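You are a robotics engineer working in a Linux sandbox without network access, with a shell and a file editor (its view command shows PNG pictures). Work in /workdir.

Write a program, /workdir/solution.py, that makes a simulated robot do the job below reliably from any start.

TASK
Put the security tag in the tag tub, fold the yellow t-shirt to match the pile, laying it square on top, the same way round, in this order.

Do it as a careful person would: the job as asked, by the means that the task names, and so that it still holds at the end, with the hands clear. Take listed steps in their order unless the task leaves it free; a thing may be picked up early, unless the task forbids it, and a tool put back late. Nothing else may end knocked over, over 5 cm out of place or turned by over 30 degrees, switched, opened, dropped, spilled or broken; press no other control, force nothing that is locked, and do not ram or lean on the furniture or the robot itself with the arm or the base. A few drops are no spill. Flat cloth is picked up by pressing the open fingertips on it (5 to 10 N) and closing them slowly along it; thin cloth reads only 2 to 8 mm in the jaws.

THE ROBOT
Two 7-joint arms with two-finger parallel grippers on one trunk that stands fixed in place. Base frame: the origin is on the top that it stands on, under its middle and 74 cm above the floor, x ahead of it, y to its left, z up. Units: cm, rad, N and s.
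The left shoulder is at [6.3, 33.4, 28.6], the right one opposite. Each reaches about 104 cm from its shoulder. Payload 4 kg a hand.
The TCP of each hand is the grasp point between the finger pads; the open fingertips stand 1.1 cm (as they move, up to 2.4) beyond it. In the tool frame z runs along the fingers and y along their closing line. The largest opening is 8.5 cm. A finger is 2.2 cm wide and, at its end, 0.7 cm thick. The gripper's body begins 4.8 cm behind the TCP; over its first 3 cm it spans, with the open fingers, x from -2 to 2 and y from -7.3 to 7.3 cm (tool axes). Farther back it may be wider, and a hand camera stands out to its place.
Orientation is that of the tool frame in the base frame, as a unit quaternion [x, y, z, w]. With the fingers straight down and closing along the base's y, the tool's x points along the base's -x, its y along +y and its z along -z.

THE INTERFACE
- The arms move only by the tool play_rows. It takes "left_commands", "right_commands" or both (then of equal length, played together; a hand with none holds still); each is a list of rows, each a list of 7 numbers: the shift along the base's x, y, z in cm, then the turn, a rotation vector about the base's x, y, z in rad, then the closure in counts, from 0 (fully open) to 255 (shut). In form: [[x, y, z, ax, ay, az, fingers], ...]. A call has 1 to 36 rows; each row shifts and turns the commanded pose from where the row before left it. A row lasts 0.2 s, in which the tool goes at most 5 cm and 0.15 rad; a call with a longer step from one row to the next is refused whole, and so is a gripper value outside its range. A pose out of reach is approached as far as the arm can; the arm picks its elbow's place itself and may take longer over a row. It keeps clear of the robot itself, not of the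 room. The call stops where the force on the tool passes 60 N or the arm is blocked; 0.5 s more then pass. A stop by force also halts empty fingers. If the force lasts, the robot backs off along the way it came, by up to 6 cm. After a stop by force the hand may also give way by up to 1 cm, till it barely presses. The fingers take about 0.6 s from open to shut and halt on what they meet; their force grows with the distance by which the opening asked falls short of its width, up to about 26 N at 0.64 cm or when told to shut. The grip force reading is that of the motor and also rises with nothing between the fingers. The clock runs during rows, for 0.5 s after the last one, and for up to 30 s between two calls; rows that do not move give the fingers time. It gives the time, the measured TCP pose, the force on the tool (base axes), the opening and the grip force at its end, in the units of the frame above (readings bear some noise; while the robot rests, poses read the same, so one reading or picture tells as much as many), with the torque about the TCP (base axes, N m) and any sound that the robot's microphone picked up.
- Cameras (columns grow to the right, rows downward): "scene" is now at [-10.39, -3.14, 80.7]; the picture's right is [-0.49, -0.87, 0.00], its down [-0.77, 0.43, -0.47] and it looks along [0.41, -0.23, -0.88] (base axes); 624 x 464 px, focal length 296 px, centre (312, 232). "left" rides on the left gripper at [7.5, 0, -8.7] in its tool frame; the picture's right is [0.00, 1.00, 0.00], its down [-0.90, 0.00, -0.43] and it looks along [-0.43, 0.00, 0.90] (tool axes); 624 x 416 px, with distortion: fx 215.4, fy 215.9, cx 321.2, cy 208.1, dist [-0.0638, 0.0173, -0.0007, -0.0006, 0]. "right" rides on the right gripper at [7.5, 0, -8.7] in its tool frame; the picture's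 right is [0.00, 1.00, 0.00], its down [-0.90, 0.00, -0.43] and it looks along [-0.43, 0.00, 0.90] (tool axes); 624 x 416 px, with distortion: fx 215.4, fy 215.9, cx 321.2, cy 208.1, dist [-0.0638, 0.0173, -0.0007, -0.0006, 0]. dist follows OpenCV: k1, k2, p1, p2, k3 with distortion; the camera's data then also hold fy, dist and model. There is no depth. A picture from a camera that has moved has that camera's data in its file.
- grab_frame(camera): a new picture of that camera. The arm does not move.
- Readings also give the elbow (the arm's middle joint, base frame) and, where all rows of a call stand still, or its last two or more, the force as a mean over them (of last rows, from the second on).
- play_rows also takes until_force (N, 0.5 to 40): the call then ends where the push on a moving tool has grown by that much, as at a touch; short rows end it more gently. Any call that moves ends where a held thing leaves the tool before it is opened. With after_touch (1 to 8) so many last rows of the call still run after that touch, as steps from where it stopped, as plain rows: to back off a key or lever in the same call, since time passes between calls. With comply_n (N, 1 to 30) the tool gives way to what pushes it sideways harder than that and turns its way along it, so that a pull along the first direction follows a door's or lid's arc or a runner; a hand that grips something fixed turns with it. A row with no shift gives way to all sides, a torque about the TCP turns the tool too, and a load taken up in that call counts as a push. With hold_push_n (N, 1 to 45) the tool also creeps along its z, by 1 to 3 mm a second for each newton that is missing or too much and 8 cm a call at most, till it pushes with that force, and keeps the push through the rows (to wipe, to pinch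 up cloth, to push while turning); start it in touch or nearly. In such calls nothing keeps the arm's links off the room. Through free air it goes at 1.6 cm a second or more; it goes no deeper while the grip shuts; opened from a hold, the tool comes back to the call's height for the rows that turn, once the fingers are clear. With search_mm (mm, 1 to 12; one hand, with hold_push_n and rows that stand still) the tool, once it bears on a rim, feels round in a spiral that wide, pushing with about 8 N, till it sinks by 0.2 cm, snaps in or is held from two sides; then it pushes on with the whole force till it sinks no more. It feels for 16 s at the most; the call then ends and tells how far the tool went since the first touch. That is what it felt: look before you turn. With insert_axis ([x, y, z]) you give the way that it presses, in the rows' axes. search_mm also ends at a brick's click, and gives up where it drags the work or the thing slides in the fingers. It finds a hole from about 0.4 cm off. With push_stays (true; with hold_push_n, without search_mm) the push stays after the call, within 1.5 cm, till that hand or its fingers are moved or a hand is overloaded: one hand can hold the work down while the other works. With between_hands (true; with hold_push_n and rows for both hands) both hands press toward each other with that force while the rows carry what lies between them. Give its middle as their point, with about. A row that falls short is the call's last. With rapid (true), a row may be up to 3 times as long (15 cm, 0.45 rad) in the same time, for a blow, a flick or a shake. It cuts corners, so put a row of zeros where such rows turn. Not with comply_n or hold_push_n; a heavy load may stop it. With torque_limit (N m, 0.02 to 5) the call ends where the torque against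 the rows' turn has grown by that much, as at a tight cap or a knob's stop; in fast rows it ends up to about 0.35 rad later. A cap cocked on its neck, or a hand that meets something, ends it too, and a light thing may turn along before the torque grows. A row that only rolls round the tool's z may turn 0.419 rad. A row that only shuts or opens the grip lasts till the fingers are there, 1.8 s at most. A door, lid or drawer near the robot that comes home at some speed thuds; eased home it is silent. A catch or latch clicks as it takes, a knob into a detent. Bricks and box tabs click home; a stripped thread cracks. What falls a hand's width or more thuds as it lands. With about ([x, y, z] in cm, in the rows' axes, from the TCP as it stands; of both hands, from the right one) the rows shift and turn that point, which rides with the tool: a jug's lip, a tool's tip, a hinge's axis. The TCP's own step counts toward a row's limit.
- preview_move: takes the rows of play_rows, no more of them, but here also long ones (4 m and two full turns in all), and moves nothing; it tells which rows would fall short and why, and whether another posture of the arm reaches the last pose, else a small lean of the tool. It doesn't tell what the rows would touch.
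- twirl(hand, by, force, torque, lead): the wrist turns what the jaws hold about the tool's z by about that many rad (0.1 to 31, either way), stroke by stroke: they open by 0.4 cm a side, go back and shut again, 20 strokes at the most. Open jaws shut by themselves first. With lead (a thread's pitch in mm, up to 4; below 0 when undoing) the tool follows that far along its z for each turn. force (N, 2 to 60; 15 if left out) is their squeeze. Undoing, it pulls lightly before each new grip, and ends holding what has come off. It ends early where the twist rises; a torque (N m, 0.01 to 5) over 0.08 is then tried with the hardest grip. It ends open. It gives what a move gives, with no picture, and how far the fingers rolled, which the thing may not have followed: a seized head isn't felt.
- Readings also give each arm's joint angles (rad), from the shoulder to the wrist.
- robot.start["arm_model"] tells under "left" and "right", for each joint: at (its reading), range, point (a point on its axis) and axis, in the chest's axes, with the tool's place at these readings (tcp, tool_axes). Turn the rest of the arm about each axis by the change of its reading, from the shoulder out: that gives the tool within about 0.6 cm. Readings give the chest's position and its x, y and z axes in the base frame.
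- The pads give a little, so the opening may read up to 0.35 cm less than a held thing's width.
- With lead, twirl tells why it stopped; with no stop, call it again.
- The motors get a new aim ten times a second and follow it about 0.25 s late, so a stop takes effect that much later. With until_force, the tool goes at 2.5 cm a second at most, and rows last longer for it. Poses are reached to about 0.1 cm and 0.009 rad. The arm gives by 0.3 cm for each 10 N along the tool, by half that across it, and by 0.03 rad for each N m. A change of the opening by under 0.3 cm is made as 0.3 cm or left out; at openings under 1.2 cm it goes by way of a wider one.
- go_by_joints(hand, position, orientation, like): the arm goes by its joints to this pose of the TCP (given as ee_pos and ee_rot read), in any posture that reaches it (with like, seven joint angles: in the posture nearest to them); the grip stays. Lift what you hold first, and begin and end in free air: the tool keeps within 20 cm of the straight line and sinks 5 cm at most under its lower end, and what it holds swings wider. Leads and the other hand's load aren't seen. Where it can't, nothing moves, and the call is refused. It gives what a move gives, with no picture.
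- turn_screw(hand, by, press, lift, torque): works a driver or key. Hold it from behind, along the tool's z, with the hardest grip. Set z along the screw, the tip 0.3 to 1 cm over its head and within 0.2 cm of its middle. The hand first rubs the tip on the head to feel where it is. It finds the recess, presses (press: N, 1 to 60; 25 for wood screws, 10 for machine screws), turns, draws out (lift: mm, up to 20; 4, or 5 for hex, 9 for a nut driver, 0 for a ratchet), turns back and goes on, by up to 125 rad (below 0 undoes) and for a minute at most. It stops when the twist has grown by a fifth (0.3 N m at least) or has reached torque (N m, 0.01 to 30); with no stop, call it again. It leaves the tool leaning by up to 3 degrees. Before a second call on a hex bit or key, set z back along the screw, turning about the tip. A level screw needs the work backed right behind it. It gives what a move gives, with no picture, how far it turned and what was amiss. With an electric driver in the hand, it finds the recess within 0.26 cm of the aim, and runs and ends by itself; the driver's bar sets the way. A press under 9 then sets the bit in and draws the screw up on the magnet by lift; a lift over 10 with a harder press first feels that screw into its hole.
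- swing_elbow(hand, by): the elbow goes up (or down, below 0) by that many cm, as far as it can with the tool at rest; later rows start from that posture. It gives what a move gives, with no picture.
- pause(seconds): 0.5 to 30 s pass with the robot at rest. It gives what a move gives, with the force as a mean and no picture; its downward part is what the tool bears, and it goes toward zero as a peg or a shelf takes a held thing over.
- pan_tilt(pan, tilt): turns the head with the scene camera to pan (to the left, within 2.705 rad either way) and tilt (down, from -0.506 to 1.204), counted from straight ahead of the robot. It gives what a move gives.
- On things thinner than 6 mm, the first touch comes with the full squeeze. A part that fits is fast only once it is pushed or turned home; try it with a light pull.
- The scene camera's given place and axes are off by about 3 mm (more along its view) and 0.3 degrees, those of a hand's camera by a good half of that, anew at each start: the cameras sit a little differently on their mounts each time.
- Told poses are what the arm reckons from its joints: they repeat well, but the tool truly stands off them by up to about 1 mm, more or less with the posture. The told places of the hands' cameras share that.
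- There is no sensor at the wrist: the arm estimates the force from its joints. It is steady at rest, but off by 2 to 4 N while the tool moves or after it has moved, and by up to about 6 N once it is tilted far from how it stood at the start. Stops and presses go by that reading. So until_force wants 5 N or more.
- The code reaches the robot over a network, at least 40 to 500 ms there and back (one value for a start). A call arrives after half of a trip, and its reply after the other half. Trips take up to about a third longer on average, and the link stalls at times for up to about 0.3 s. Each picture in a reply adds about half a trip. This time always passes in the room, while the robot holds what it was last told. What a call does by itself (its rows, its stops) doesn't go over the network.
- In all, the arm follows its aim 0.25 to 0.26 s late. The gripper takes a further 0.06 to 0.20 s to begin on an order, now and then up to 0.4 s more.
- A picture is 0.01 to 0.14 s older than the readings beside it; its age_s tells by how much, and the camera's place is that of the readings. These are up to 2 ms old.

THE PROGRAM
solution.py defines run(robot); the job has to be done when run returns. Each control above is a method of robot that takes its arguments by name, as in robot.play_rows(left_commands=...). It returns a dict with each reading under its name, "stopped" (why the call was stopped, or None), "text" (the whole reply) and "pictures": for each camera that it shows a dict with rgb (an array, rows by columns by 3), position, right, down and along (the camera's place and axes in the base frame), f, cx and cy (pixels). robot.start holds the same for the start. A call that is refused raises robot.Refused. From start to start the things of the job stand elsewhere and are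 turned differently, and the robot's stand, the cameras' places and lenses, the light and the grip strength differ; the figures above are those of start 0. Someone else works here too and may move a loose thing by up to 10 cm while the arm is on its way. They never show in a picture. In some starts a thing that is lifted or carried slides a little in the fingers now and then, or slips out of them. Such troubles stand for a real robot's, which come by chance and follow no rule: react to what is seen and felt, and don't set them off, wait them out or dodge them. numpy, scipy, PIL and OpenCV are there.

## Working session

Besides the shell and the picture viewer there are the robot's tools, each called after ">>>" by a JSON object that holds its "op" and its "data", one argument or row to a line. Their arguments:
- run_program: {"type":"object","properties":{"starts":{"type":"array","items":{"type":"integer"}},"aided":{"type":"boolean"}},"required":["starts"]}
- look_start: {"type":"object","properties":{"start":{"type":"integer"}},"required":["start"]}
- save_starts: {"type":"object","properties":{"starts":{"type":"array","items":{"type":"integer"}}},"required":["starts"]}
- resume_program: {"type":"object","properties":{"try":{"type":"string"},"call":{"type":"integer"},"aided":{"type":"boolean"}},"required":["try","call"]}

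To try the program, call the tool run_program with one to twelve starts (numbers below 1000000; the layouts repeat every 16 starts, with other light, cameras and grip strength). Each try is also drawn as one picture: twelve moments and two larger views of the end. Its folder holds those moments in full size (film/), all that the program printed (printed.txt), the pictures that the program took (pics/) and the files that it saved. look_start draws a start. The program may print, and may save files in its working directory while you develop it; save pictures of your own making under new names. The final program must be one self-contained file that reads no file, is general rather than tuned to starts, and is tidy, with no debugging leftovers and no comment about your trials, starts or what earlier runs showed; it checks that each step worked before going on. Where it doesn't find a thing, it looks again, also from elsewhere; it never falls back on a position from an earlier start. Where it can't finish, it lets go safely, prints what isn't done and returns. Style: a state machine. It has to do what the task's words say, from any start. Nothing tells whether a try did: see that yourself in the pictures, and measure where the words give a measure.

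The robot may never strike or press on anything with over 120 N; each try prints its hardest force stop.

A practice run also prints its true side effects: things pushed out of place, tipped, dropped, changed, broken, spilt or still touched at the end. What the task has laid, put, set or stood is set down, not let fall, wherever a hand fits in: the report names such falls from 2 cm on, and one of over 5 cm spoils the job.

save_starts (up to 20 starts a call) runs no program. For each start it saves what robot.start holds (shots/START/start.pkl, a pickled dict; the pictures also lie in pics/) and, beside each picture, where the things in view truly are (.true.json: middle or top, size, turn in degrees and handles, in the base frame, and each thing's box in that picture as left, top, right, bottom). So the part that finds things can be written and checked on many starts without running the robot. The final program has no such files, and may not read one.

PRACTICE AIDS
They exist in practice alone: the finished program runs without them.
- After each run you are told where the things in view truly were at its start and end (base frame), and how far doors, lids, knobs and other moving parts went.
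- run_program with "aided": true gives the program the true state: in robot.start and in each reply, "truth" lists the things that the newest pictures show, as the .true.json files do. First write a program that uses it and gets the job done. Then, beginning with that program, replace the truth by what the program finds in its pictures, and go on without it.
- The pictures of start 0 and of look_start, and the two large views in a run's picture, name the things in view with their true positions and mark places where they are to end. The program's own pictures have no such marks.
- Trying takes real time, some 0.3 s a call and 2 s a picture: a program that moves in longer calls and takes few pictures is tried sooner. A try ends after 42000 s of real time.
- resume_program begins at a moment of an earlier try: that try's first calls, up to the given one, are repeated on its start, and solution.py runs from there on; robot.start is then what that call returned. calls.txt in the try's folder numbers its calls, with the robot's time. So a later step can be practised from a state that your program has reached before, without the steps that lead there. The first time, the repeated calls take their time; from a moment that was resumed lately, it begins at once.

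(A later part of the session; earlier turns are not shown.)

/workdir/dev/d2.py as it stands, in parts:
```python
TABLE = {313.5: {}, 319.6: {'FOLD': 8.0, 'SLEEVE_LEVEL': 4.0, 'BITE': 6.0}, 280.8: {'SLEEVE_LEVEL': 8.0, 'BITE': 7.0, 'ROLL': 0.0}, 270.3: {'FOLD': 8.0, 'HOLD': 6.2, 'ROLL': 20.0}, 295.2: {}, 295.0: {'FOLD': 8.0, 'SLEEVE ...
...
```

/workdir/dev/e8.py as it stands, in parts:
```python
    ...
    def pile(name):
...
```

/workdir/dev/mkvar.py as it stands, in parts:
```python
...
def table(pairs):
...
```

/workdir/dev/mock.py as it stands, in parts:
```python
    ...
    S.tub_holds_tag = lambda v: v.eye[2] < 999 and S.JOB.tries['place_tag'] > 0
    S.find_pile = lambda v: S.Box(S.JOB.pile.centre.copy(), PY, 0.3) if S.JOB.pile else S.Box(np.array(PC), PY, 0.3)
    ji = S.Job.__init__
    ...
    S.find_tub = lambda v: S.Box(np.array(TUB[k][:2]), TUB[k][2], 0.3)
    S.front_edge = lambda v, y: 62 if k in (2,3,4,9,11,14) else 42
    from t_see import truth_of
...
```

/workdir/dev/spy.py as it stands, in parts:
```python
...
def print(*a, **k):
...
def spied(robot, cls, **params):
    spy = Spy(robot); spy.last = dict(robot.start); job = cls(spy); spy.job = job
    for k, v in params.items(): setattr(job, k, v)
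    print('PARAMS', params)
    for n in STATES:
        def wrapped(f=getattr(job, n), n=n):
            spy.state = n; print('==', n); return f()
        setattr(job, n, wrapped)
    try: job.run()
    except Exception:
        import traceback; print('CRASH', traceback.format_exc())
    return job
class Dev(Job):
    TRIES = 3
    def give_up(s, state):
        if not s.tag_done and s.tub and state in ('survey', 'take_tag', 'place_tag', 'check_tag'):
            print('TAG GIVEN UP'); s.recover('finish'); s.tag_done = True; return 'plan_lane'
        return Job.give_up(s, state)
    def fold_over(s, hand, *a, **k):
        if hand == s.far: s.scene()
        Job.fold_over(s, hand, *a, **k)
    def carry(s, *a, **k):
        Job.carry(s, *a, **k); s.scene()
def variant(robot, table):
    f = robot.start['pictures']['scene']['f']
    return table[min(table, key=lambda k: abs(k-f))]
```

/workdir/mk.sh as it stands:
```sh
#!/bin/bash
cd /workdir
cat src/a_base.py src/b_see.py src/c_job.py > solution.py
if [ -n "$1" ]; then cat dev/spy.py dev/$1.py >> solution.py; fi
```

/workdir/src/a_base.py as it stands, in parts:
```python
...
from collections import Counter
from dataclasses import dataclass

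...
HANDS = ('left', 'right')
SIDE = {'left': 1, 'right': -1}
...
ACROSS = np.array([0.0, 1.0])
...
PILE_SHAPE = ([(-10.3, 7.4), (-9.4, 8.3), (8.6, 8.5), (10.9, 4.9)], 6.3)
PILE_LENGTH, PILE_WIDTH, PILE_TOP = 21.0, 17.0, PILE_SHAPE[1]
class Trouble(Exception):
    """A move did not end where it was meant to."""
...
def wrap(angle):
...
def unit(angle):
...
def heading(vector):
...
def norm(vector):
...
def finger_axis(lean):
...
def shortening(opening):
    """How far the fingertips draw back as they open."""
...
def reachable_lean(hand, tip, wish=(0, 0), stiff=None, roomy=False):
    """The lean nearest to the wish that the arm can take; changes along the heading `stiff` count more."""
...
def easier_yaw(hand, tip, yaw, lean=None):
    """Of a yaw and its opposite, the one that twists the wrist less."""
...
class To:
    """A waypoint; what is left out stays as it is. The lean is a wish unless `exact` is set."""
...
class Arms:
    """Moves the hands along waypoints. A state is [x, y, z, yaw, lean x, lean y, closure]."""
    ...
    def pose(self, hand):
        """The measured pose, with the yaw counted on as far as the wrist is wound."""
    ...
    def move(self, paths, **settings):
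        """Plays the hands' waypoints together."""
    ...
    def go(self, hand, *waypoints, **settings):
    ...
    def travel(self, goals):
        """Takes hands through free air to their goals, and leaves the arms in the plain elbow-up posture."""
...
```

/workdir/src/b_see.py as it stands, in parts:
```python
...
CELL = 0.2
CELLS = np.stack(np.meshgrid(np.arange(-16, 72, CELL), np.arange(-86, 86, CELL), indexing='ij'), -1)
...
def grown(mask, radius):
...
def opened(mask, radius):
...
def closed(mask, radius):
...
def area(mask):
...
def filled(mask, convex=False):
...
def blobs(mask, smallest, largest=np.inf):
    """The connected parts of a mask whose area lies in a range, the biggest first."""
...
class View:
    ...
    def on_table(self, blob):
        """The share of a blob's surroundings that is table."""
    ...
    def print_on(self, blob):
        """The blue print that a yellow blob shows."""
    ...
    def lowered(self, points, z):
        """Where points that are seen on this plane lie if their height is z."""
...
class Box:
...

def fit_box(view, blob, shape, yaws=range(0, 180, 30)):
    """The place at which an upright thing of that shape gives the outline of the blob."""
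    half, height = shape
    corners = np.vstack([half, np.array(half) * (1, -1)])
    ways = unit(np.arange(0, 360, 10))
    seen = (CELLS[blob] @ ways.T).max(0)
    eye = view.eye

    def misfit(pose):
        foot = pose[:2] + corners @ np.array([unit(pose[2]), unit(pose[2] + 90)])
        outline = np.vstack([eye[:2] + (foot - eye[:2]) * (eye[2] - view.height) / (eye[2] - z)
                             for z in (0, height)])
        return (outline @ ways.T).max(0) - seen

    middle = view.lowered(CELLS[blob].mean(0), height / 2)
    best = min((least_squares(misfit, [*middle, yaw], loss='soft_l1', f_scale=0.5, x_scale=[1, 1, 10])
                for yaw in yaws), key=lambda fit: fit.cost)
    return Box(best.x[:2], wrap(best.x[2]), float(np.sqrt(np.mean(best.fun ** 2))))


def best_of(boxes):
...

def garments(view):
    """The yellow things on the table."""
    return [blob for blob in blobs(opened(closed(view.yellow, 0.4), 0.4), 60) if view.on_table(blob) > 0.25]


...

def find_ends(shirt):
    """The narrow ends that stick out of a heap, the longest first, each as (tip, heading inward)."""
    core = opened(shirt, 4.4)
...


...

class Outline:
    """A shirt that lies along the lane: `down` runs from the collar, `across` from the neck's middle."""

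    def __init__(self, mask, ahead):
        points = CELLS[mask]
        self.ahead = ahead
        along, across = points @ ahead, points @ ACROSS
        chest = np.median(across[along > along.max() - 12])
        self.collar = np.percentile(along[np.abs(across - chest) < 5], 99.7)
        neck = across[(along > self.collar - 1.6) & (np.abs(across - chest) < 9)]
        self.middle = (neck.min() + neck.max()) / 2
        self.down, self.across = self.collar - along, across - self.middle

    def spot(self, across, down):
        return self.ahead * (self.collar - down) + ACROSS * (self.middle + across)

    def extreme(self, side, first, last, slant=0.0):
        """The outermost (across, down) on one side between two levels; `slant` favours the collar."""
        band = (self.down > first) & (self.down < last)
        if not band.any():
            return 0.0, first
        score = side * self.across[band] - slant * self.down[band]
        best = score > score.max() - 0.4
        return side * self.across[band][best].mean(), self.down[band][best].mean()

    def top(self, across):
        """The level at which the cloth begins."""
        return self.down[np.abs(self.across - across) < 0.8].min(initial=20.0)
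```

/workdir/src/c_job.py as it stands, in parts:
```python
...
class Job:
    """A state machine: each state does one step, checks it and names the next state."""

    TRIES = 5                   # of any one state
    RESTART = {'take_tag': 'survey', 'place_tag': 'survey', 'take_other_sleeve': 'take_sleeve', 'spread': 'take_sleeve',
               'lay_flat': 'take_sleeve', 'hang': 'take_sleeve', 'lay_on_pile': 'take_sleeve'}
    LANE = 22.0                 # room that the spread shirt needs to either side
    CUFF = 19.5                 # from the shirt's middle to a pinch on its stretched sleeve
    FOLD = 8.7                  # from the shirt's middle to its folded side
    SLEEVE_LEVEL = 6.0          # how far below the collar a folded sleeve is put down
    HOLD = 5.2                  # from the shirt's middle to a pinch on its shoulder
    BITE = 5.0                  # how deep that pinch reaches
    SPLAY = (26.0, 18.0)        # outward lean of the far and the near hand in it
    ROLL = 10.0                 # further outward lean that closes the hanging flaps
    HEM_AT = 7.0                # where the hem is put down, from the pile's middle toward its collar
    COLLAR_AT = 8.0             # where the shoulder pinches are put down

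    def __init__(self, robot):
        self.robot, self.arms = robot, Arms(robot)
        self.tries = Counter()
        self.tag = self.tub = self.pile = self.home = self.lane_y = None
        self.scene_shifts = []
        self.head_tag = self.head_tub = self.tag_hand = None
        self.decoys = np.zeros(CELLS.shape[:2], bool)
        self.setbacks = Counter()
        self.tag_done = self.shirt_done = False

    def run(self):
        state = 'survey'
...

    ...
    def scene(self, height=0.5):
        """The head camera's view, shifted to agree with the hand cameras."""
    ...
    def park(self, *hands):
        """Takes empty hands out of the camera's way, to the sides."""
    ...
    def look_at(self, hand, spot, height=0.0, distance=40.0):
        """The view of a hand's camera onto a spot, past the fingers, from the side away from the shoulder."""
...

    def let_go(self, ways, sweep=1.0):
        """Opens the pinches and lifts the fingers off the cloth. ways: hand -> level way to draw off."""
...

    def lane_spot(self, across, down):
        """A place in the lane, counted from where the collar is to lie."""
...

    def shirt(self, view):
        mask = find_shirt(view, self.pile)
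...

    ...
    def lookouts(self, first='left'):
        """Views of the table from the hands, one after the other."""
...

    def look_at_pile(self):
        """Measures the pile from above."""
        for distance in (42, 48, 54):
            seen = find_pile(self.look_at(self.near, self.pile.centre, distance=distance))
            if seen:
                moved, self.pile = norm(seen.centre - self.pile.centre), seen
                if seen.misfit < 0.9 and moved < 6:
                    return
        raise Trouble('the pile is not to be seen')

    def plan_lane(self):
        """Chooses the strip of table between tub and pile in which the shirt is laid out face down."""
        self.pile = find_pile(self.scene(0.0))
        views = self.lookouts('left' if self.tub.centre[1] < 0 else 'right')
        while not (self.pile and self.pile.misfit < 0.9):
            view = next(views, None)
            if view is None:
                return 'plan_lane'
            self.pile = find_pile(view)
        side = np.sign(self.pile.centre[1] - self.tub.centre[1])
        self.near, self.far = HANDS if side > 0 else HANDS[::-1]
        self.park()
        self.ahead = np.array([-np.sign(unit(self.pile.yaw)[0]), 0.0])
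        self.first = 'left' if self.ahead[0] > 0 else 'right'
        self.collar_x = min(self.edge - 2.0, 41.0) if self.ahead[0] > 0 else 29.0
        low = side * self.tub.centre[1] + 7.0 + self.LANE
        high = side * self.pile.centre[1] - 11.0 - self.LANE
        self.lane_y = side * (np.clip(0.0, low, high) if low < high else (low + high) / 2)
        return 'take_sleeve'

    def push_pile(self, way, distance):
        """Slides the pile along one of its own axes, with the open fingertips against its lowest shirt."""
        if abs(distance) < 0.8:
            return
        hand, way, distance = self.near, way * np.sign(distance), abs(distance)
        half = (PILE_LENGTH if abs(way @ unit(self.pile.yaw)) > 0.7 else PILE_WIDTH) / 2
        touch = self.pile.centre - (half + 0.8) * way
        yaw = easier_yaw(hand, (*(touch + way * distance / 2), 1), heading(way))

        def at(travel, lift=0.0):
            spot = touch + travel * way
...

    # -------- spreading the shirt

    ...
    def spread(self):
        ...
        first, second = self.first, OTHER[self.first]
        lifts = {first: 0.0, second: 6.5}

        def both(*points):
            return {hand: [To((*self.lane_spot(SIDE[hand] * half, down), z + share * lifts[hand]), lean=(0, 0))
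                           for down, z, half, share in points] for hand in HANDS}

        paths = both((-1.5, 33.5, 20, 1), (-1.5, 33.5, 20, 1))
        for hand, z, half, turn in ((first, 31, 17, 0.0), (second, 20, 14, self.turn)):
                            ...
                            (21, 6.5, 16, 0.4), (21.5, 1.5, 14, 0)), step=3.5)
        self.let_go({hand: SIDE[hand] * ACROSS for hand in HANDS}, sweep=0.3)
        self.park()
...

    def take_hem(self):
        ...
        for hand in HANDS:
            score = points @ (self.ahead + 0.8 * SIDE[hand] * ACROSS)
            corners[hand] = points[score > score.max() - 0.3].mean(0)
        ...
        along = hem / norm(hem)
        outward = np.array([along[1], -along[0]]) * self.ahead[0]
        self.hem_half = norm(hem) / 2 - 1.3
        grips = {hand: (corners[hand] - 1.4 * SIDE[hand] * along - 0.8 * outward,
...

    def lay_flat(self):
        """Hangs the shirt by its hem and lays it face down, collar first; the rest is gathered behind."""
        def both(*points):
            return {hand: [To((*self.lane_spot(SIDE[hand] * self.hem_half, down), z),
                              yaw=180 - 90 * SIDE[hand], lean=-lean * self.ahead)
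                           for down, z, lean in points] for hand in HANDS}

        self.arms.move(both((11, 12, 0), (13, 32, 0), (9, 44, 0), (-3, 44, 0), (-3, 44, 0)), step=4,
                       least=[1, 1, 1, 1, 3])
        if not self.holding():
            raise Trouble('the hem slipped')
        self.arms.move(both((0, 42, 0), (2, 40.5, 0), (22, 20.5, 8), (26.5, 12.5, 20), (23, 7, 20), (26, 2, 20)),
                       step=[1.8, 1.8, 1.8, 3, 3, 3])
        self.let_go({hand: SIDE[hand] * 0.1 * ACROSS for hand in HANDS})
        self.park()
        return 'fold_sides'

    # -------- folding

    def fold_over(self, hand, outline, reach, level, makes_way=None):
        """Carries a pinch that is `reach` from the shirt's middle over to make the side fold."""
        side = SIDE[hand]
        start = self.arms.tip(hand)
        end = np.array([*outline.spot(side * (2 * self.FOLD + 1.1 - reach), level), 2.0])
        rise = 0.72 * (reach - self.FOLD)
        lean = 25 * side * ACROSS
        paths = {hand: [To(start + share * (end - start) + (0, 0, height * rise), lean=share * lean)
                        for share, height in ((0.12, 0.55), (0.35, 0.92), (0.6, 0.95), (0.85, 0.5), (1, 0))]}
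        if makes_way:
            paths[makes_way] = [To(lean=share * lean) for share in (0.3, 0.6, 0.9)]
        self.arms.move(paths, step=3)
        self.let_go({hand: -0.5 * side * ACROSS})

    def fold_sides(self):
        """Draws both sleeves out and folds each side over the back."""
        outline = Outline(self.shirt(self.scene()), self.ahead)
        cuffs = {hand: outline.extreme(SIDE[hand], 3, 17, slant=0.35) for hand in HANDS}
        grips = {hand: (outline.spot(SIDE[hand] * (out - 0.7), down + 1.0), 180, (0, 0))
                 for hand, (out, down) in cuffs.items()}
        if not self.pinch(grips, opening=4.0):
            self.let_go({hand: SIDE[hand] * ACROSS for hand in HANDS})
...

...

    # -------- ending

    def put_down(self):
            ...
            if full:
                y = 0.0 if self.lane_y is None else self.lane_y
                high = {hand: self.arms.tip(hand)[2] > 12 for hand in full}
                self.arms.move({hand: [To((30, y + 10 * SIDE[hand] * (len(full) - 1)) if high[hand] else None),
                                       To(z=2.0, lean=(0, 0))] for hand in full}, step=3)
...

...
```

View /workdir/v/m.png

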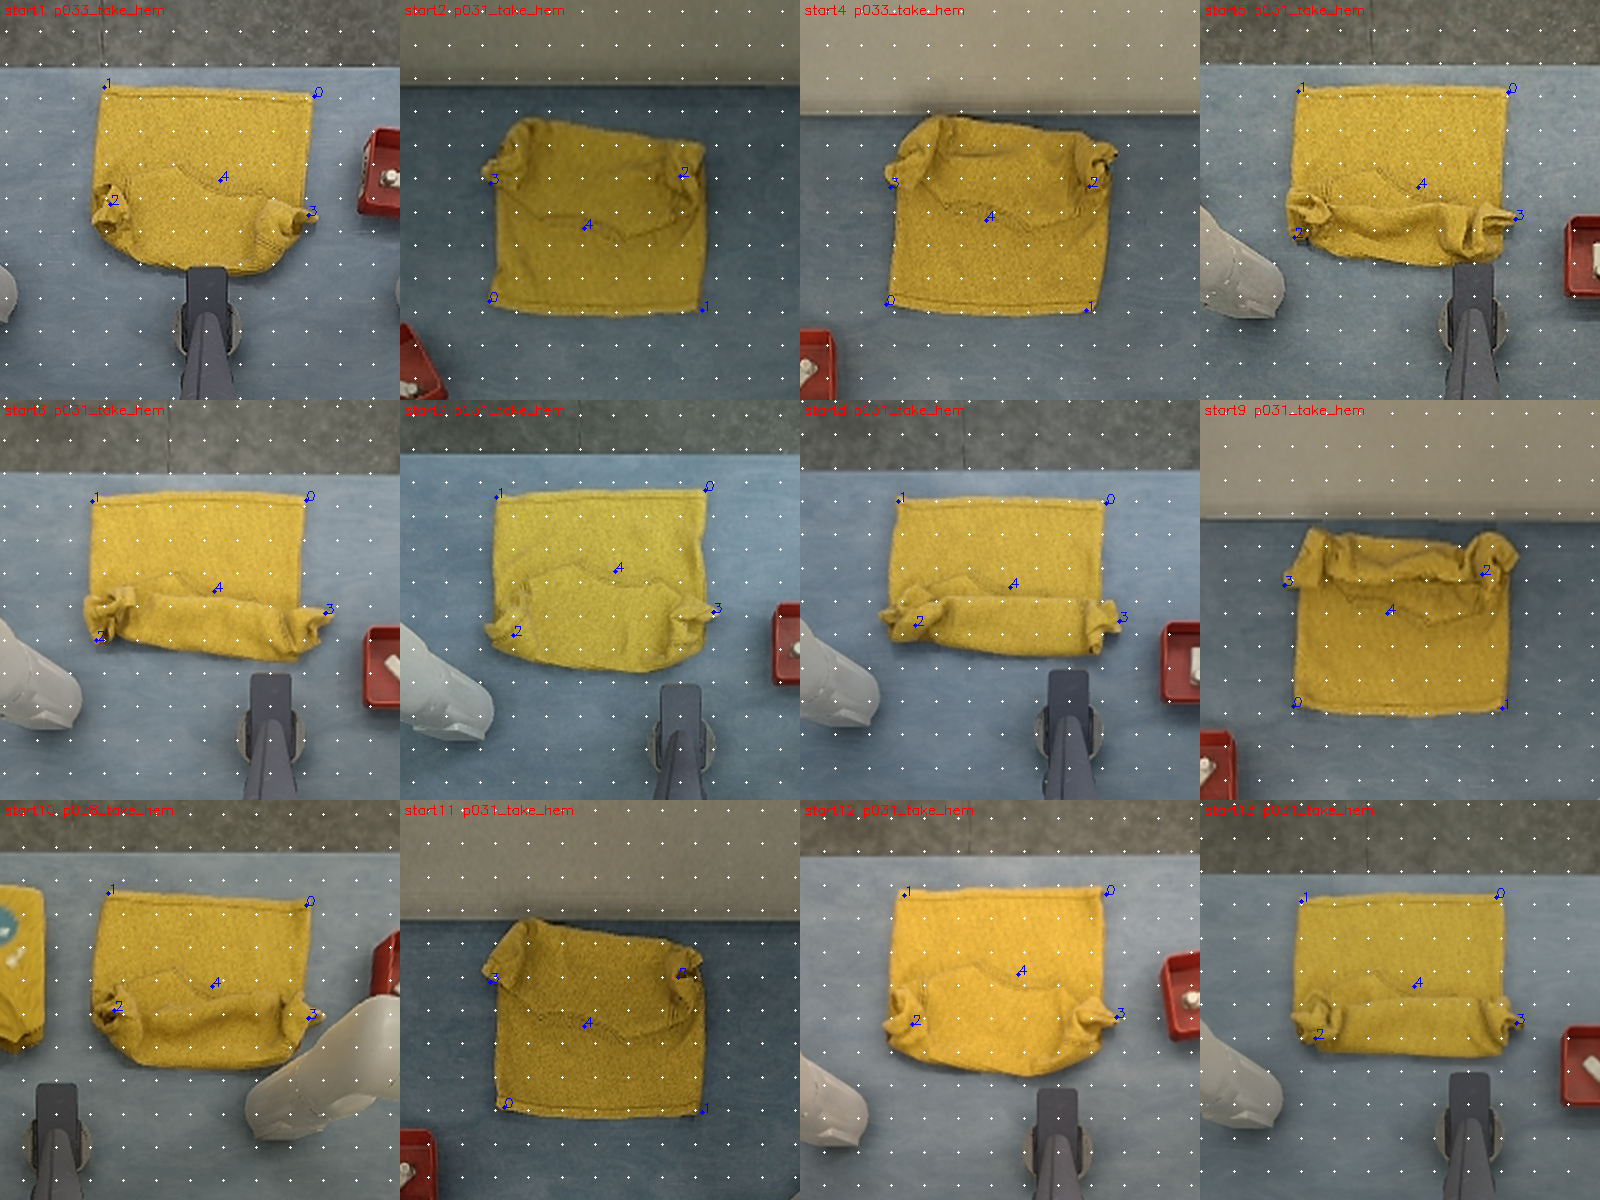

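```bash
cd /workdir; cp -r src src_old; python - <<'E'
import re
s=open('src/c_job.py').read()
def sub(a,b,new):
    global s
    i=s.index(a); j=s.index(b,i); s=s[:i]+new+s[j:]

sub("    TRIES = 5 ","    def run(self):",'''    TRIES = 5                   # of any one state
    RESTART = {'take_tag': 'survey', 'place_tag': 'survey', 'take_other_sleeve': 'take_sleeve', 'spread': 'take_sleeve',
               'lay_flat': 'take_sleeve', 'lay_halved': 'take_sleeve', 'lay_on_pile': 'take_sleeve'}
    CHEST = 22.2                # from the collar to the fold at the waist
    HEM_DOWN = 4.2              # how far below the collar the pinches on the hem are put down
    FOLD = 9.2                  # from the shirt's middle to its folded side
    SIDE_OPENING = 5.0          # of the pinches on that side
    SPLAY = (6.0, 6.0)          # how far the hands at the collar and at the waist lean apart in them
    FAR_YAW = 0.0
    SIDE_LEAN = (30.0, 38.0)    # of the near and the far hand over the pile
    TOUCH = 3.0                 # where the free sleeve comes down, inward from the pile's middle
    FINISH = 6.0                # where the pinches come down

    def __init__(self, robot):
        self.robot, self.arms = robot, Arms(robot)
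        self.tries = Counter()
        self.tag = self.tub = self.pile = self.home = None
        self.pile_height, self.lane_y = PILE_TOP, 0.0
        self.scene_shifts = []
        self.head_tag = self.head_tub = self.tag_hand = None
        self.decoys = np.zeros(CELLS.shape[:2], bool)
        self.setbacks = Counter()
        self.tag_done = self.shirt_done = False

''')

sub("    def let_go(self, ways","    def shirt(self, view):",'''    def let_go(self, ways):
        """Opens the pinches and draws the fingers off the cloth. ways: hand -> level step to take meanwhile."""
        paths = {}
        for hand, way in ways.items():
            lean = self.arms.lean(hand)
            back = -finger_axis(lean)
            paths[hand] = [To(by=(*(0.3 * way), 0.3), opening=2.8, exact=True),
                           To(by=1.8 * back + (*way, 0), exact=True),
                           To(by=3.5 * back + (*way, 3.5), exact=True)]
        self.arms.move(paths, least=[3, 2, 2])

    def abreast(self, y, half, *points):
        """Paths for both hands, side by side about the line y. points: (x, z, lean forward)."""
        return {hand: [To((x, y + SIDE[hand] * half, z), yaw=180 - 90 * SIDE[hand], lean=(lean, 0))
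                       for x, z, lean in points] for hand in HANDS}

''')

sub("    def look_at_pile(self):","    # -------- spreading",'''    def look_at_pile(self):
        """Measures the pile from above."""
        for distance in (42, 48, 54):
            seen = find_pile(self.look_at(self.near, self.pile.centre, distance=distance), self.pile_height)
            if seen and seen.misfit < 1.5:
                moved, self.pile = norm(seen.centre - self.pile.centre), seen
                if seen.misfit < 0.9 and moved < 6:
                    return
        print('the pile is not clearly to be seen')

    def plan_lane(self):
        """Chooses the strip of table between tub and pile in which the shirt is laid out."""
        self.pile = find_pile(self.scene(0.0))
        views = self.lookouts('left' if self.tub.centre[1] < 0 else 'right')
        while not (self.pile and self.pile.misfit < 0.9):
            view = next(views, None)
            if view is None:
                return 'plan_lane'
            self.pile = find_pile(view)
        side = np.sign(self.pile.centre[1] - self.tub.centre[1])
        self.near, self.far = HANDS if side > 0 else HANDS[::-1]
        self.collar = np.sign(unit(self.pile.yaw)[0])
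        self.first = 'right' if self.collar > 0 else 'left'
        self.land_x = min(self.edge - 10.0, 50.0) if self.collar > 0 else min(self.edge - 1.0, 43.0)
        tub_x, tub_y = self.tub.centre * (1, side)
        self.lane_y = side * max(tub_y + 29.0, -2.0)
        self.fold_y = side * max(tub_y + np.interp(self.land_x - tub_x, (20, 26), (29, 26)), -2.0)
        if side * (self.pile.centre[1] - self.lane_y) < 31:
            self.bring_pile((self.pile.centre[0], self.lane_y + 34 * side))
        self.park()
        return 'take_sleeve'

    def push_pile(self, way, distance, slant):
        """Slides the pile squarely, with the open fingertips against its lowest shirt."""
        hand, way, distance = self.near, way * np.sign(distance), abs(distance)
        half = (PILE_LENGTH if abs(way @ unit(self.pile.yaw)) > 0.7 else PILE_WIDTH) / 2
        touch = self.pile.centre - (half + 1.1) * way
        yaw = easier_yaw(hand, (*(touch + way * distance / 2), 1), heading(way), slant * way)

        def at(travel, lift=0.0):
            spot = touch + travel * way
            lean = reachable_lean(hand, (*spot, 1), slant * way, stiff=heading(way))
            axis = finger_axis(lean)[:2]
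            lowest = 3.7 * abs(axis @ unit(yaw + 90)) + 1.1 * abs(axis @ way)
            return To(np.array([*spot, lowest + lift + 0.6]) + shortening(6.0) * finger_axis(lean) - (0, 0, 0.1),
                      yaw=yaw, lean=lean, opening=6.0, exact=True)

        self.arms.travel({hand: at(-4.5, 15)})
        self.arms.go(hand, at(-4.5, 6), at(-3.5))
        travels = np.linspace(-1.5, distance, int(distance // 3) + 2)
        self.arms.go(hand, *(at(travel) for travel in travels), step=1.5)
        self.pile.centre = self.pile.centre + distance * way
        with suppress(Trouble):
            self.arms.go(hand, at(distance - 3.5))
        self.arms.go(hand, at(distance - 4.5, 8), To(z=16))

    def slide_pile(self, goal, headings, slant):
        """Pushes the pile toward a goal along one heading after the other."""
        for way in unit(np.array(headings)):
            distance = (goal - self.pile.centre) @ way
            if abs(distance) > 2.0:
                self.push_pile(way, distance, slant)
                self.look_at_pile()

    def bring_pile(self, goal):
        self.look_at_pile()
        self.home = self.home or Box(self.pile.centre.copy(), self.pile.yaw, 0.0)
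        self.slide_pile(goal, (0, 90), 6.0)

    def fetch_pile(self):
        """Slides the pile next to the shirt, where both hands reach it."""
        self.bring_pile((31.0, self.fold_y + 33.5 * SIDE[self.near]))
        self.park(self.near)
        return 'take_side'

    def return_pile(self):
        """Slides the pile back to where it lay."""
        if self.home:
            self.slide_pile(self.home.centre, self.home.yaw + np.array([90, 0]), 38.0)
            if norm(self.home.centre - self.pile.centre) > 2.9:
                return 'return_pile'
        return 'finish'

''')

sub("        def both(*points):\n            return {hand: [To((*self.lane_spot(SIDE[hand] * half","        paths = both((-1.5",'''        hem_x = min(self.edge - 2.0, 41.0)

        def both(*points):
            return {hand: [To((hem_x - down, self.lane_y + SIDE[hand] * half, z + share * lifts[hand]), lean=(0, 0))
                           for down, z, half, share in points] for hand in HANDS}

''')
s=s.replace("lifts = {first: 0.0, second: 6.5}\n\n        hem_x","lifts = {first: 0.0, second: 6.5}\n        hem_x")
s=s.replace("self.let_go({hand: SIDE[hand] * ACROSS for hand in HANDS}, sweep=0.3)","self.let_go({hand: 0.5 * SIDE[hand] * ACROSS for hand in HANDS})")
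s=s.replace("score = points @ (self.ahead + 0.8 * SIDE[hand] * ACROSS)","score = points @ (1.0, 0.8 * SIDE[hand])")
s=s.replace("np.array([along[1], -along[0]]) * self.ahead[0]","np.array([along[1], -along[0]])")
s=s.replace("self.hem_half = norm(hem) / 2 - 1.3","self.half = norm(hem) / 2 - 1.3")

sub("    def lay_flat(self):","    # -------- ending",'''    def lay_flat(self):
        """Hangs the shirt by its hem and lays it down, collar first and away from the robot.

        For a pile with its collar that way the shirt now lies face up, at full length. For the other
        kind it lies face down, and the hem is put back on it, to be turned under in the next step.
        """
        def both(*points):
            return self.abreast(self.fold_y, self.half, *((self.land_x - down, z, lean) for down, z, lean in points))

        behind = self.land_x - self.arms.tip('left')[0] + 11
        self.arms.move(both((behind, 12, 0), (behind + 2, 32, 0), (9, 44, 0), (-3, 44, 0), (-3, 44, 0)), step=4,
                       least=[1, 1, 1, 1, 3])
        if not self.holding():
            raise Trouble('the hem slipped')
        landing = (0, 42, 0), (2, 40.5, 0), (22, 20.5, -12)
        if self.collar > 0:
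            end = min(39.0, self.land_x - 15.0)
            self.arms.move(both(*landing, (end - 1, 9, -20), (end, 2, -20)), step=[1.8, 1.8, 1.8, 2.4, 3])
        else:
            self.arms.move(both(*landing, (24, 17, -22)), step=1.8)
            end = self.land_x - Outline(self.shirt(self.scene()), 1).collar + self.HEM_DOWN
            self.arms.move(both((0.6 * 24 + 0.4 * end, 13.5, -22), (0.2 * 24 + 0.8 * end, 7, -22), (end, 2, -22)),
                           step=2.4)
        self.let_go({hand: np.zeros(2) for hand in HANDS})
        self.park()
        return 'take_waist'

    # -------- folding

    def take_waist(self):
        """Pinches both side edges at the waist."""
        view = self.scene()
        mask = self.shirt(view)
        if (area(view.print_on(mask)) > 6) != (self.collar > 0):
            raise Trouble('the shirt lies the wrong way up')
        outline = Outline(mask, 1)
        grips = {}
        for hand in HANDS:
            down = self.CHEST if self.collar > 0 else outline.bottom(12.5 * SIDE[hand]) - 0.6
            out = outline.side(SIDE[hand], down - 2.5, down)
            grips[hand] = (outline.spot(SIDE[hand] * (out - 1.4), down), 180 - 90 * SIDE[hand], (0, 0))
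        self.half = norm(grips['left'][0] - grips['right'][0]) / 2 + 0.1
        if self.pinch(grips, opening=4.5):
            return 'lay_halved'
        self.let_go({hand: SIDE[hand] * ACROSS for hand in HANDS})
        self.park()
        return 'take_waist'

    def lay_halved(self):
        """Hangs the shirt by its waist and lays it down doubled, chest up, with its collar as the pile's."""
        waist = 26.0 if self.collar > 0 else min(self.edge - 0.7, 42.0)
        rest, final = (0, 8) if self.collar > 0 else (-24, -18)

        def both(*points):
            return self.abreast(self.fold_y, self.half, *points)

        start, x = self.arms.tip('left')[0], waist + 24.0 * self.collar
        self.arms.move(both((start + 2, 8, rest / 2), ((start + x) / 2 + 2, 21, rest), (x, 25.5, rest), (x, 25.5, rest)),
                       step=4, least=[1, 1, 2, 3])
        if not self.holding():
            raise Trouble('the waist slipped')
        self.arms.move(both(*((waist + up * self.collar, z, rest + share * (final - rest)) for up, z, share in
                              ((23, 22, 0), (20, 19, 0), (9, 9, 0.6), (4, 4, 1), (1.5, 1.8, 1)))), step=2.2)
        self.let_go({hand: np.zeros(2) for hand in HANDS})
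        self.park()
        return 'fetch_pile'

    def take_side(self):
        """Pinches the doubled shirt at both ends of the line along which its side is to be folded."""
        outline = Outline(self.shirt(self.scene()), self.collar)
        length = outline.bottom(0.0)
        middle = (outline.side(1, length - 3.5, length - 1) - outline.side(-1, length - 3.5, length - 1)) / 2
        away = -SIDE[self.near]
        across = middle + away * self.FOLD
        top = np.clip(outline.top(middle + away * 13.5), 2.3, 4.5) + 1.6
        downs = top, outline.bottom(across) - 1.9
        print(f'halved: length {length:.1f} middle {middle:.1f} tail {outline.top(middle + away * 13.5):.1f}')
        hands = (self.far, self.near) if self.collar > 0 else (self.near, self.far)
        self.holds, grips = {}, {}
        for hand, down, splay, end in zip(hands, downs, self.SPLAY, (1, -1)):
            yaw = 180.0 if hand == self.near else self.FAR_YAW
            self.holds[hand] = (length / 2 - down, yaw, -end * splay)
            grips[hand] = (outline.spot(across, down), yaw, (-end * splay * self.collar, 0))
        if self.pinch(grips, opening=self.SIDE_OPENING):
            return 'lay_on_pile'
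        self.let_go({hand: np.zeros(2) for hand in HANDS})
        self.park()
        return 'take_side'

    def carry(self, points, **settings):
        """Moves the two side pinches together. points: (middle, z, the collar's way, share of the full lean)."""
        paths = {hand: [] for hand in HANDS}
        for middle, z, collar, share in points:
            turn = wrap(heading(collar * self.collar))
            outward = unit(turn + 90 * SIDE[self.near])
            for hand, (along, yaw, splay) in self.holds.items():
                tip = np.array([*(middle + (along + 0.1 * np.sign(along)) * collar), z])
                wish = share * self.SIDE_LEAN[hand == self.far] * outward + splay * collar
                lean = reachable_lean(hand, tip, wish, stiff=turn)
                paths[hand].append(To(tip, yaw=yaw + turn, lean=lean, exact=True))
        self.arms.move(paths, **settings)

    def lay_on_pile(self):
        """Hangs the shirt by its side, lays the other side on the pile and rolls the chest over it."""
        collar, level = unit(self.pile.yaw), np.array([self.collar, 0.0])
        outward = unit(heading(collar * self.collar) + 90 * SIDE[self.near])
        start = self.arms.tip(self.near)[:2] - self.holds[self.near][0] * level

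        def over(*points):
            return [(self.pile.centre - inward * outward, PILE_TOP + z, collar, 1.0) for inward, z in points]

        touch, end = self.TOUCH, self.FINISH
        above, = over((touch + 2.5, 32))
        rise = [(start + share * (above[0] - start), z, level, lean)
                for share, z, lean in ((0.06, 8, 0.1), (0.2, 20, 0.4), (0.55, 35, 0.8))]
        self.carry([*rise, above, above], step=3.6, least=[1, 1, 1, 5, 4])
        if not self.holding():
            raise Trouble('the side slipped')
        self.carry(over((touch + 2, 29.8), (touch - 1, 26.8), (touch - 7, 21), (-10, 15.3), (-10, 13.8)), step=2.2)
        self.carry(over(*((-10 + share * (end + 10), z) for share, z in ((0.3, 11), (0.6, 7.6), (0.85, 4.2), (1, 2.2)))),
                   step=2.0)
        self.let_go({hand: 0.3 * np.sign(along) * collar for hand, (along, _, _) in self.holds.items()})
        self.pile_height = PILE_TOP + 2.6
        self.arms.move({self.near: [To(by=(-1, 0, 8), exact=True)],
                        self.far: [To(by=(4, 0, 8), exact=True), To((45, -15 * SIDE[self.near], 28), lean=(0, 0))]})
        self.park(self.far)
        return 'inspect'

    def inspect(self):
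        """Measures the folded shirt from above."""
        self.look_at(self.near, self.pile.centre, self.pile_height, distance=34)
        self.shirt_done = True
        return 'return_pile'

''')
s=s.replace("""                y = 0.0 if self.lane_y is None else self.lane_y
""","").replace("To((30, y + 10 *","To((30, self.lane_y + 10 *")
open('src/c_job.py','w').write(s)

s=open('src/b_see.py').read()
sub("def garments(view):","def find_ends(shirt):",'''def garments(view, without=False):
    """The yellow things on the table."""
    return [blob for blob in blobs(opened(closed(view.yellow, 0.4) & ~np.asarray(without), 0.4), 60)
            if view.on_table(blob) > 0.25]


def find_pile(view, height=PILE_TOP):
    """The pile, with its yaw toward the collar, which lies opposite the print."""
    boxes, shape = [], (PILE_SHAPE[0], height)
    for blob in garments(view):
        mark = view.print_on(blob)
        if area(mark) > 6:
            box = fit_box(view, blob, shape)
            away = box.centre - view.lowered(CELLS[mark].mean(0), height)
            boxes.append(fit_box(view, blob, shape, heading(away) + np.array([-20, 0, 20])))
    return best_of(boxes)


def find_shirt(view, pile):
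    """The biggest yellow thing on the table other than the pile."""
    cells = np.round((silhouette(view, PILE_SHAPE, (*pile.centre, pile.yaw)) - CELLS[0, 0]) / CELL)
    covered = cv2.fillConvexPoly(np.zeros(CELLS.shape[:2], np.uint8), cv2.convexHull(np.int32(cells[:, ::-1])), 1)
    return next((filled(blob) for blob in garments(view, grown(covered, 1.4))), None)


''')
sub("def fit_box(view","    middle = view.lowered(CELLS[blob]",'''def silhouette(view, shape, pose):
    """Where the corners of an upright thing at (x, y, yaw) are seen."""
    half, height = shape
    corners = np.vstack([half, np.array(half) * (1, -1)])
    foot = pose[:2] + corners @ np.array([unit(pose[2]), unit(pose[2] + 90)])
    eye = view.eye
    return np.vstack([eye[:2] + (foot - eye[:2]) * (eye[2] - view.height) / (eye[2] - z) for z in (0, height)])


def fit_box(view, blob, shape, yaws=range(0, 180, 30)):
    """The place at which an upright thing of that shape gives the outline of the blob."""
    ways = unit(np.arange(0, 360, 10))
    seen = (CELLS[blob] @ ways.T).max(0)

    def misfit(pose):
        return (silhouette(view, shape, pose) @ ways.T).max(0) - seen

''')
s=s.replace("view.lowered(CELLS[blob].mean(0), height / 2)","view.lowered(CELLS[blob].mean(0), shape[1] / 2)")
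s=s[:s.index("class Outline:")]+'''class Outline:
    """A shirt that lies with its collar toward +x or -x: `down` runs from the collar, `across` from the middle."""

    def __init__(self, mask, way):
        points = CELLS[mask]
        self.way = way
        along, across = points[:, 0] * way, points[:, 1]
        self.middle = np.median(across)
        self.collar = np.percentile(along[np.abs(across - self.middle) < 7], 99.7)
        self.down, self.across = self.collar - along, across - self.middle

    def spot(self, across, down):
        return np.array([self.way * (self.collar - down), self.middle + across])

    def side(self, side, first, last):
        """How far the cloth mostly reaches to one side between two levels."""
        return np.median([(side * self.across)[np.abs(self.down - level) < 0.3].max(initial=0.0)
                          for level in np.linspace(first, last, 5)])

    def top(self, across):
        """The level at which the cloth begins."""
        return self.down[np.abs(self.across - across) < 0.8].min(initial=50.0)

    def bottom(self, across):
        """The level at which the cloth ends."""
        return self.down[np.abs(self.across - across) < 0.8].max(initial=0.0)
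'''
open('src/b_see.py','w').write(s)
s=open('src/a_base.py').read()
s=s.replace("from dataclasses import","from contextlib import suppress\nfrom dataclasses import")
open('src/a_base.py','w').write(s)
E
python - <<'E'
s=open('/workdir/dev/spy.py').read()
i=s.index("class Dev(Job):"); j=s.index("def variant(")
s=s[:i]+'''class Stop(BaseException): pass
class Dev(Job):
    TRIES = 2
    def recover(s, state):
        if state in ('survey', 'take_tag', 'place_tag', 'check_tag', 'plan_lane', 'fetch_pile', 'return_pile'): return Job.recover(s, state)
        s.scene(); raise Stop()
    def give_up(s, state):
        print('GIVEN UP', state); raise Stop()
    def carry(s, *a, **k):
        Job.carry(s, *a, **k); s.scene()
    def inspect(s):
        r = Job.inspect(s); s.park(s.near); s.scene(); return r
'''+s[j:]
s=s.replace("    except Exception:\n        import traceback","    except Stop: print('STOPPED')\n    except Exception:\n        import traceback")
open('/workdir/dev/spy.py','w').write(s)
E
cat > dev/d1.py <<'E'
class Dry(Job):
    fake = False; TRIES = 2
    def holding(s, *hands): return True if s.fake else Job.holding(s, *hands)
    def take_sleeve(s):
        s.fake = True; s.turn = 0.0
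        s.arms.travel({s.first: To((30, s.lane_y + 17*SIDE[s.first], 22.5), yaw=195, lean=(0, 0))})
        return 'take_hem' if not getattr(s, 'SPREAD', 0) else 'spread'
    def pinch(s, grips, opening=5.0):
        return Job.pinch(s, grips, opening)
    def shirt(s, view):
        st = s.robot.state; X = s.land_x; y = s.fold_y
        if st == 'take_hem': X = min(s.edge-2, 41); y = s.lane_y; half = [(15.6, 0), (15.6, 22)]; sg = 1
        elif st in ('lay_flat', 'take_waist'): sg = 1; half = [(5.5, 0), (14, 5), (20, 9), (19, 17), (15.7, 17), (15.7, 22.2 if s.collar < 0 else 35)]
        else: sg = s.collar; X = (26.0 if sg > 0 else min(s.edge - 0.7, 42.0)) + sg*22.2; half = [(5.5, 0), (5.5, 1), (15.7, 1), (15.7, 6), (21, 9), (19, 17), (15.7, 17), (15.7, 22.2)]
        P = [(X-sg*d, y+u) for u, d in half]+[(X-sg*d, y-u) for u, d in half[::-1]]
        m = np.zeros(CELLS.shape[:2], np.uint8); cv2.fillPoly(m, [np.round((np.array(P)-CELLS[0,0])/CELL).astype(np.int32)[:, ::-1]], 1)
        view.print_on = lambda b: b if s.collar > 0 else b & False
        return m > 0
def run(robot): spied(robot, Dry, **(variant(robot, TABLE) if 'TABLE' in globals() else {}))
E
sed -i 's/S.find_pile = lambda v: /S.find_pile = lambda v, h=0: /; s/else 42$/else 45 if k in (0,7,10,12) else 39.5/; s/lambda v, y: 62 if/lambda v, y: 58 if/' dev/mock.py
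./mk.sh d1; cd dev; python mock.py 0 1 2 4 5 7 10 13 15 2>&1 | cut -c1-220
```

```text
===== 0 t 161 survey take_tag place_tag check_tag plan_lane take_sleeve take_hem lay_flat take_waist lay_halved fetch_pile take_side lay_on_pile inspect return_pile finish
   NOTE survey YAW left -130 YAW left -140 YAW right -130 YAW right -140 YAW right -150 | #1 t=5.9 real=0   l [40.0,58.0,28.0] 195 [0,0] F0 w5 q[0.6,0.6,-0.2,0.9,0.1,1.7,0.4] n27 r [40.0,-58.0,28.0] 165 [0,0] F0 w5 q[-0.
   NOTE fetch_pile LEAN left 50 LEAN left 60 LEAN left 70 STRAIN left 2 | #45 t=95.1 real=0   l [10.9,32.5,18.8] 180 [-2,70] F0 w5 q[0.6,0.6,-0.2,0.9,0.1,1.7,-1.4] n18
   NOTE fetch_pile LEAN left 70 STRAIN left 2 | #46 t=96.4 real=0   l [11.9,32.5,3.9] 180 [0,72] F0 w5 q[0.6,0.6,-0.2,0.9,0.1,1.7,-1.4] n4
   NOTE fetch_pile LEAN left 50 LEAN left 60 LEAN left 70 | #47 t=98.3 real=0   l [19.4,32.3,2.8] 180 [6,44] F0 w5 q[0.6,0.6,-0.2,0.9,0.1,1.7,-1.2] n7
   NOTE fetch_pile LEAN left 50 | #49 t=100.3 real=0   l [14.9,32.4,16.0] 180 [4,50] F0 w5 q[0.6,0.6,-0.2,0.9,0.1,1.7,-1.3] n4
   NOTE fetch_pile LEAN left 50 | #50 t=103.6 real=0   l [37.5,31.7,29.4] 178 [-10,0] F0 w5 q[0.6,0.6,-0.2,0.9,0.1,1.7,-0.0] n14
   NOTE take_side CLEARANCE -1.6 YAW right 130 YAW right 140 YAW right 150 | #54 t=111.4 real=0   l [23.7,-11.3,15.0] 180 [6,0] F0 w5 q[0.6,0.6,-0.2,0.9,0.1,1.7,-1.3] n26 r [40.1,-11.3,15.0] 360 [-6,0] F0 w5 q[-0.1,0.1,0
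   NOTE take_side CLEARANCE -1.3 YAW right 150 | #55 t=114.5 real=0   l [23.6,-11.3,0.2] 180 [6,0] F0 w0.3 q[0.6,0.6,-0.2,0.9,0.1,1.7,-1.3] n13 r [40.2,-11.3,0.2] 360 [-6,0] F0 w0.3 q[-0.1,0.1,0.6,1.
   NOTE lay_on_pile CLEARANCE -1.0 YAW right 130 YAW right 140 YAW right 150 | #56 t=119.6 real=0   l [23.2,27.3,38.3] 174 [9,29] F0 w0.3 q[0.6,0.6,-0.2,0.9,0.1,1.7,-1.0] n23 r [39.7,25.6,38.3] 354 [-2,38] F0 w0.3 q[-0.1
   NOTE lay_on_pile CLEARANCE -0.7 | #57 t=122.9 real=0   l [24.8,42.7,20.1] 174 [8,20] F0 w0.3 q[0.6,0.6,-0.2,0.9,0.1,1.7,-0.0] n14 r [41.3,41.0,20.1] 354 [-2,38] F0 w0.3 q[-0.1,0.1,0.6,
   NOTE lay_on_pile CLEARANCE -1.7 | #58 t=125.6 real=0   l [23.1,26.8,8.5] 174 [9,29] F0 w0.3 q[0.6,0.6,-0.2,0.9,0.1,1.7,-1.0] n11 r [39.6,25.1,8.5] 354 [-2,38] F0 w0.3 q[-0.1,0.1,0.6,1.
   NOTE lay_on_pile CLEARANCE -0.7 YAW right 130 | #59 t=127.5 real=0   l [21.6,24.3,16.9] 174 [9,29] F0 w5 q[0.6,0.6,-0.2,0.9,0.1,1.7,-1.1] n7 r [40.5,21.7,16.5] 354 [-2,38] F0 w5 q[-0.1,0.1,0.6,1.6,-
   NOTE lay_on_pile YAW right 130 YAW right 140 YAW right 150 | #60 t=130.2 real=0   l [20.6,24.3,24.9] 174 [9,29] F0 w5 q[0.6,0.6,-0.2,0.9,0.1,1.7,-1.1] n11 r [45.0,-15.0,28.0] 354 [0,0] F0 w5 q[-0.1,0.1,0.6,1.6,-
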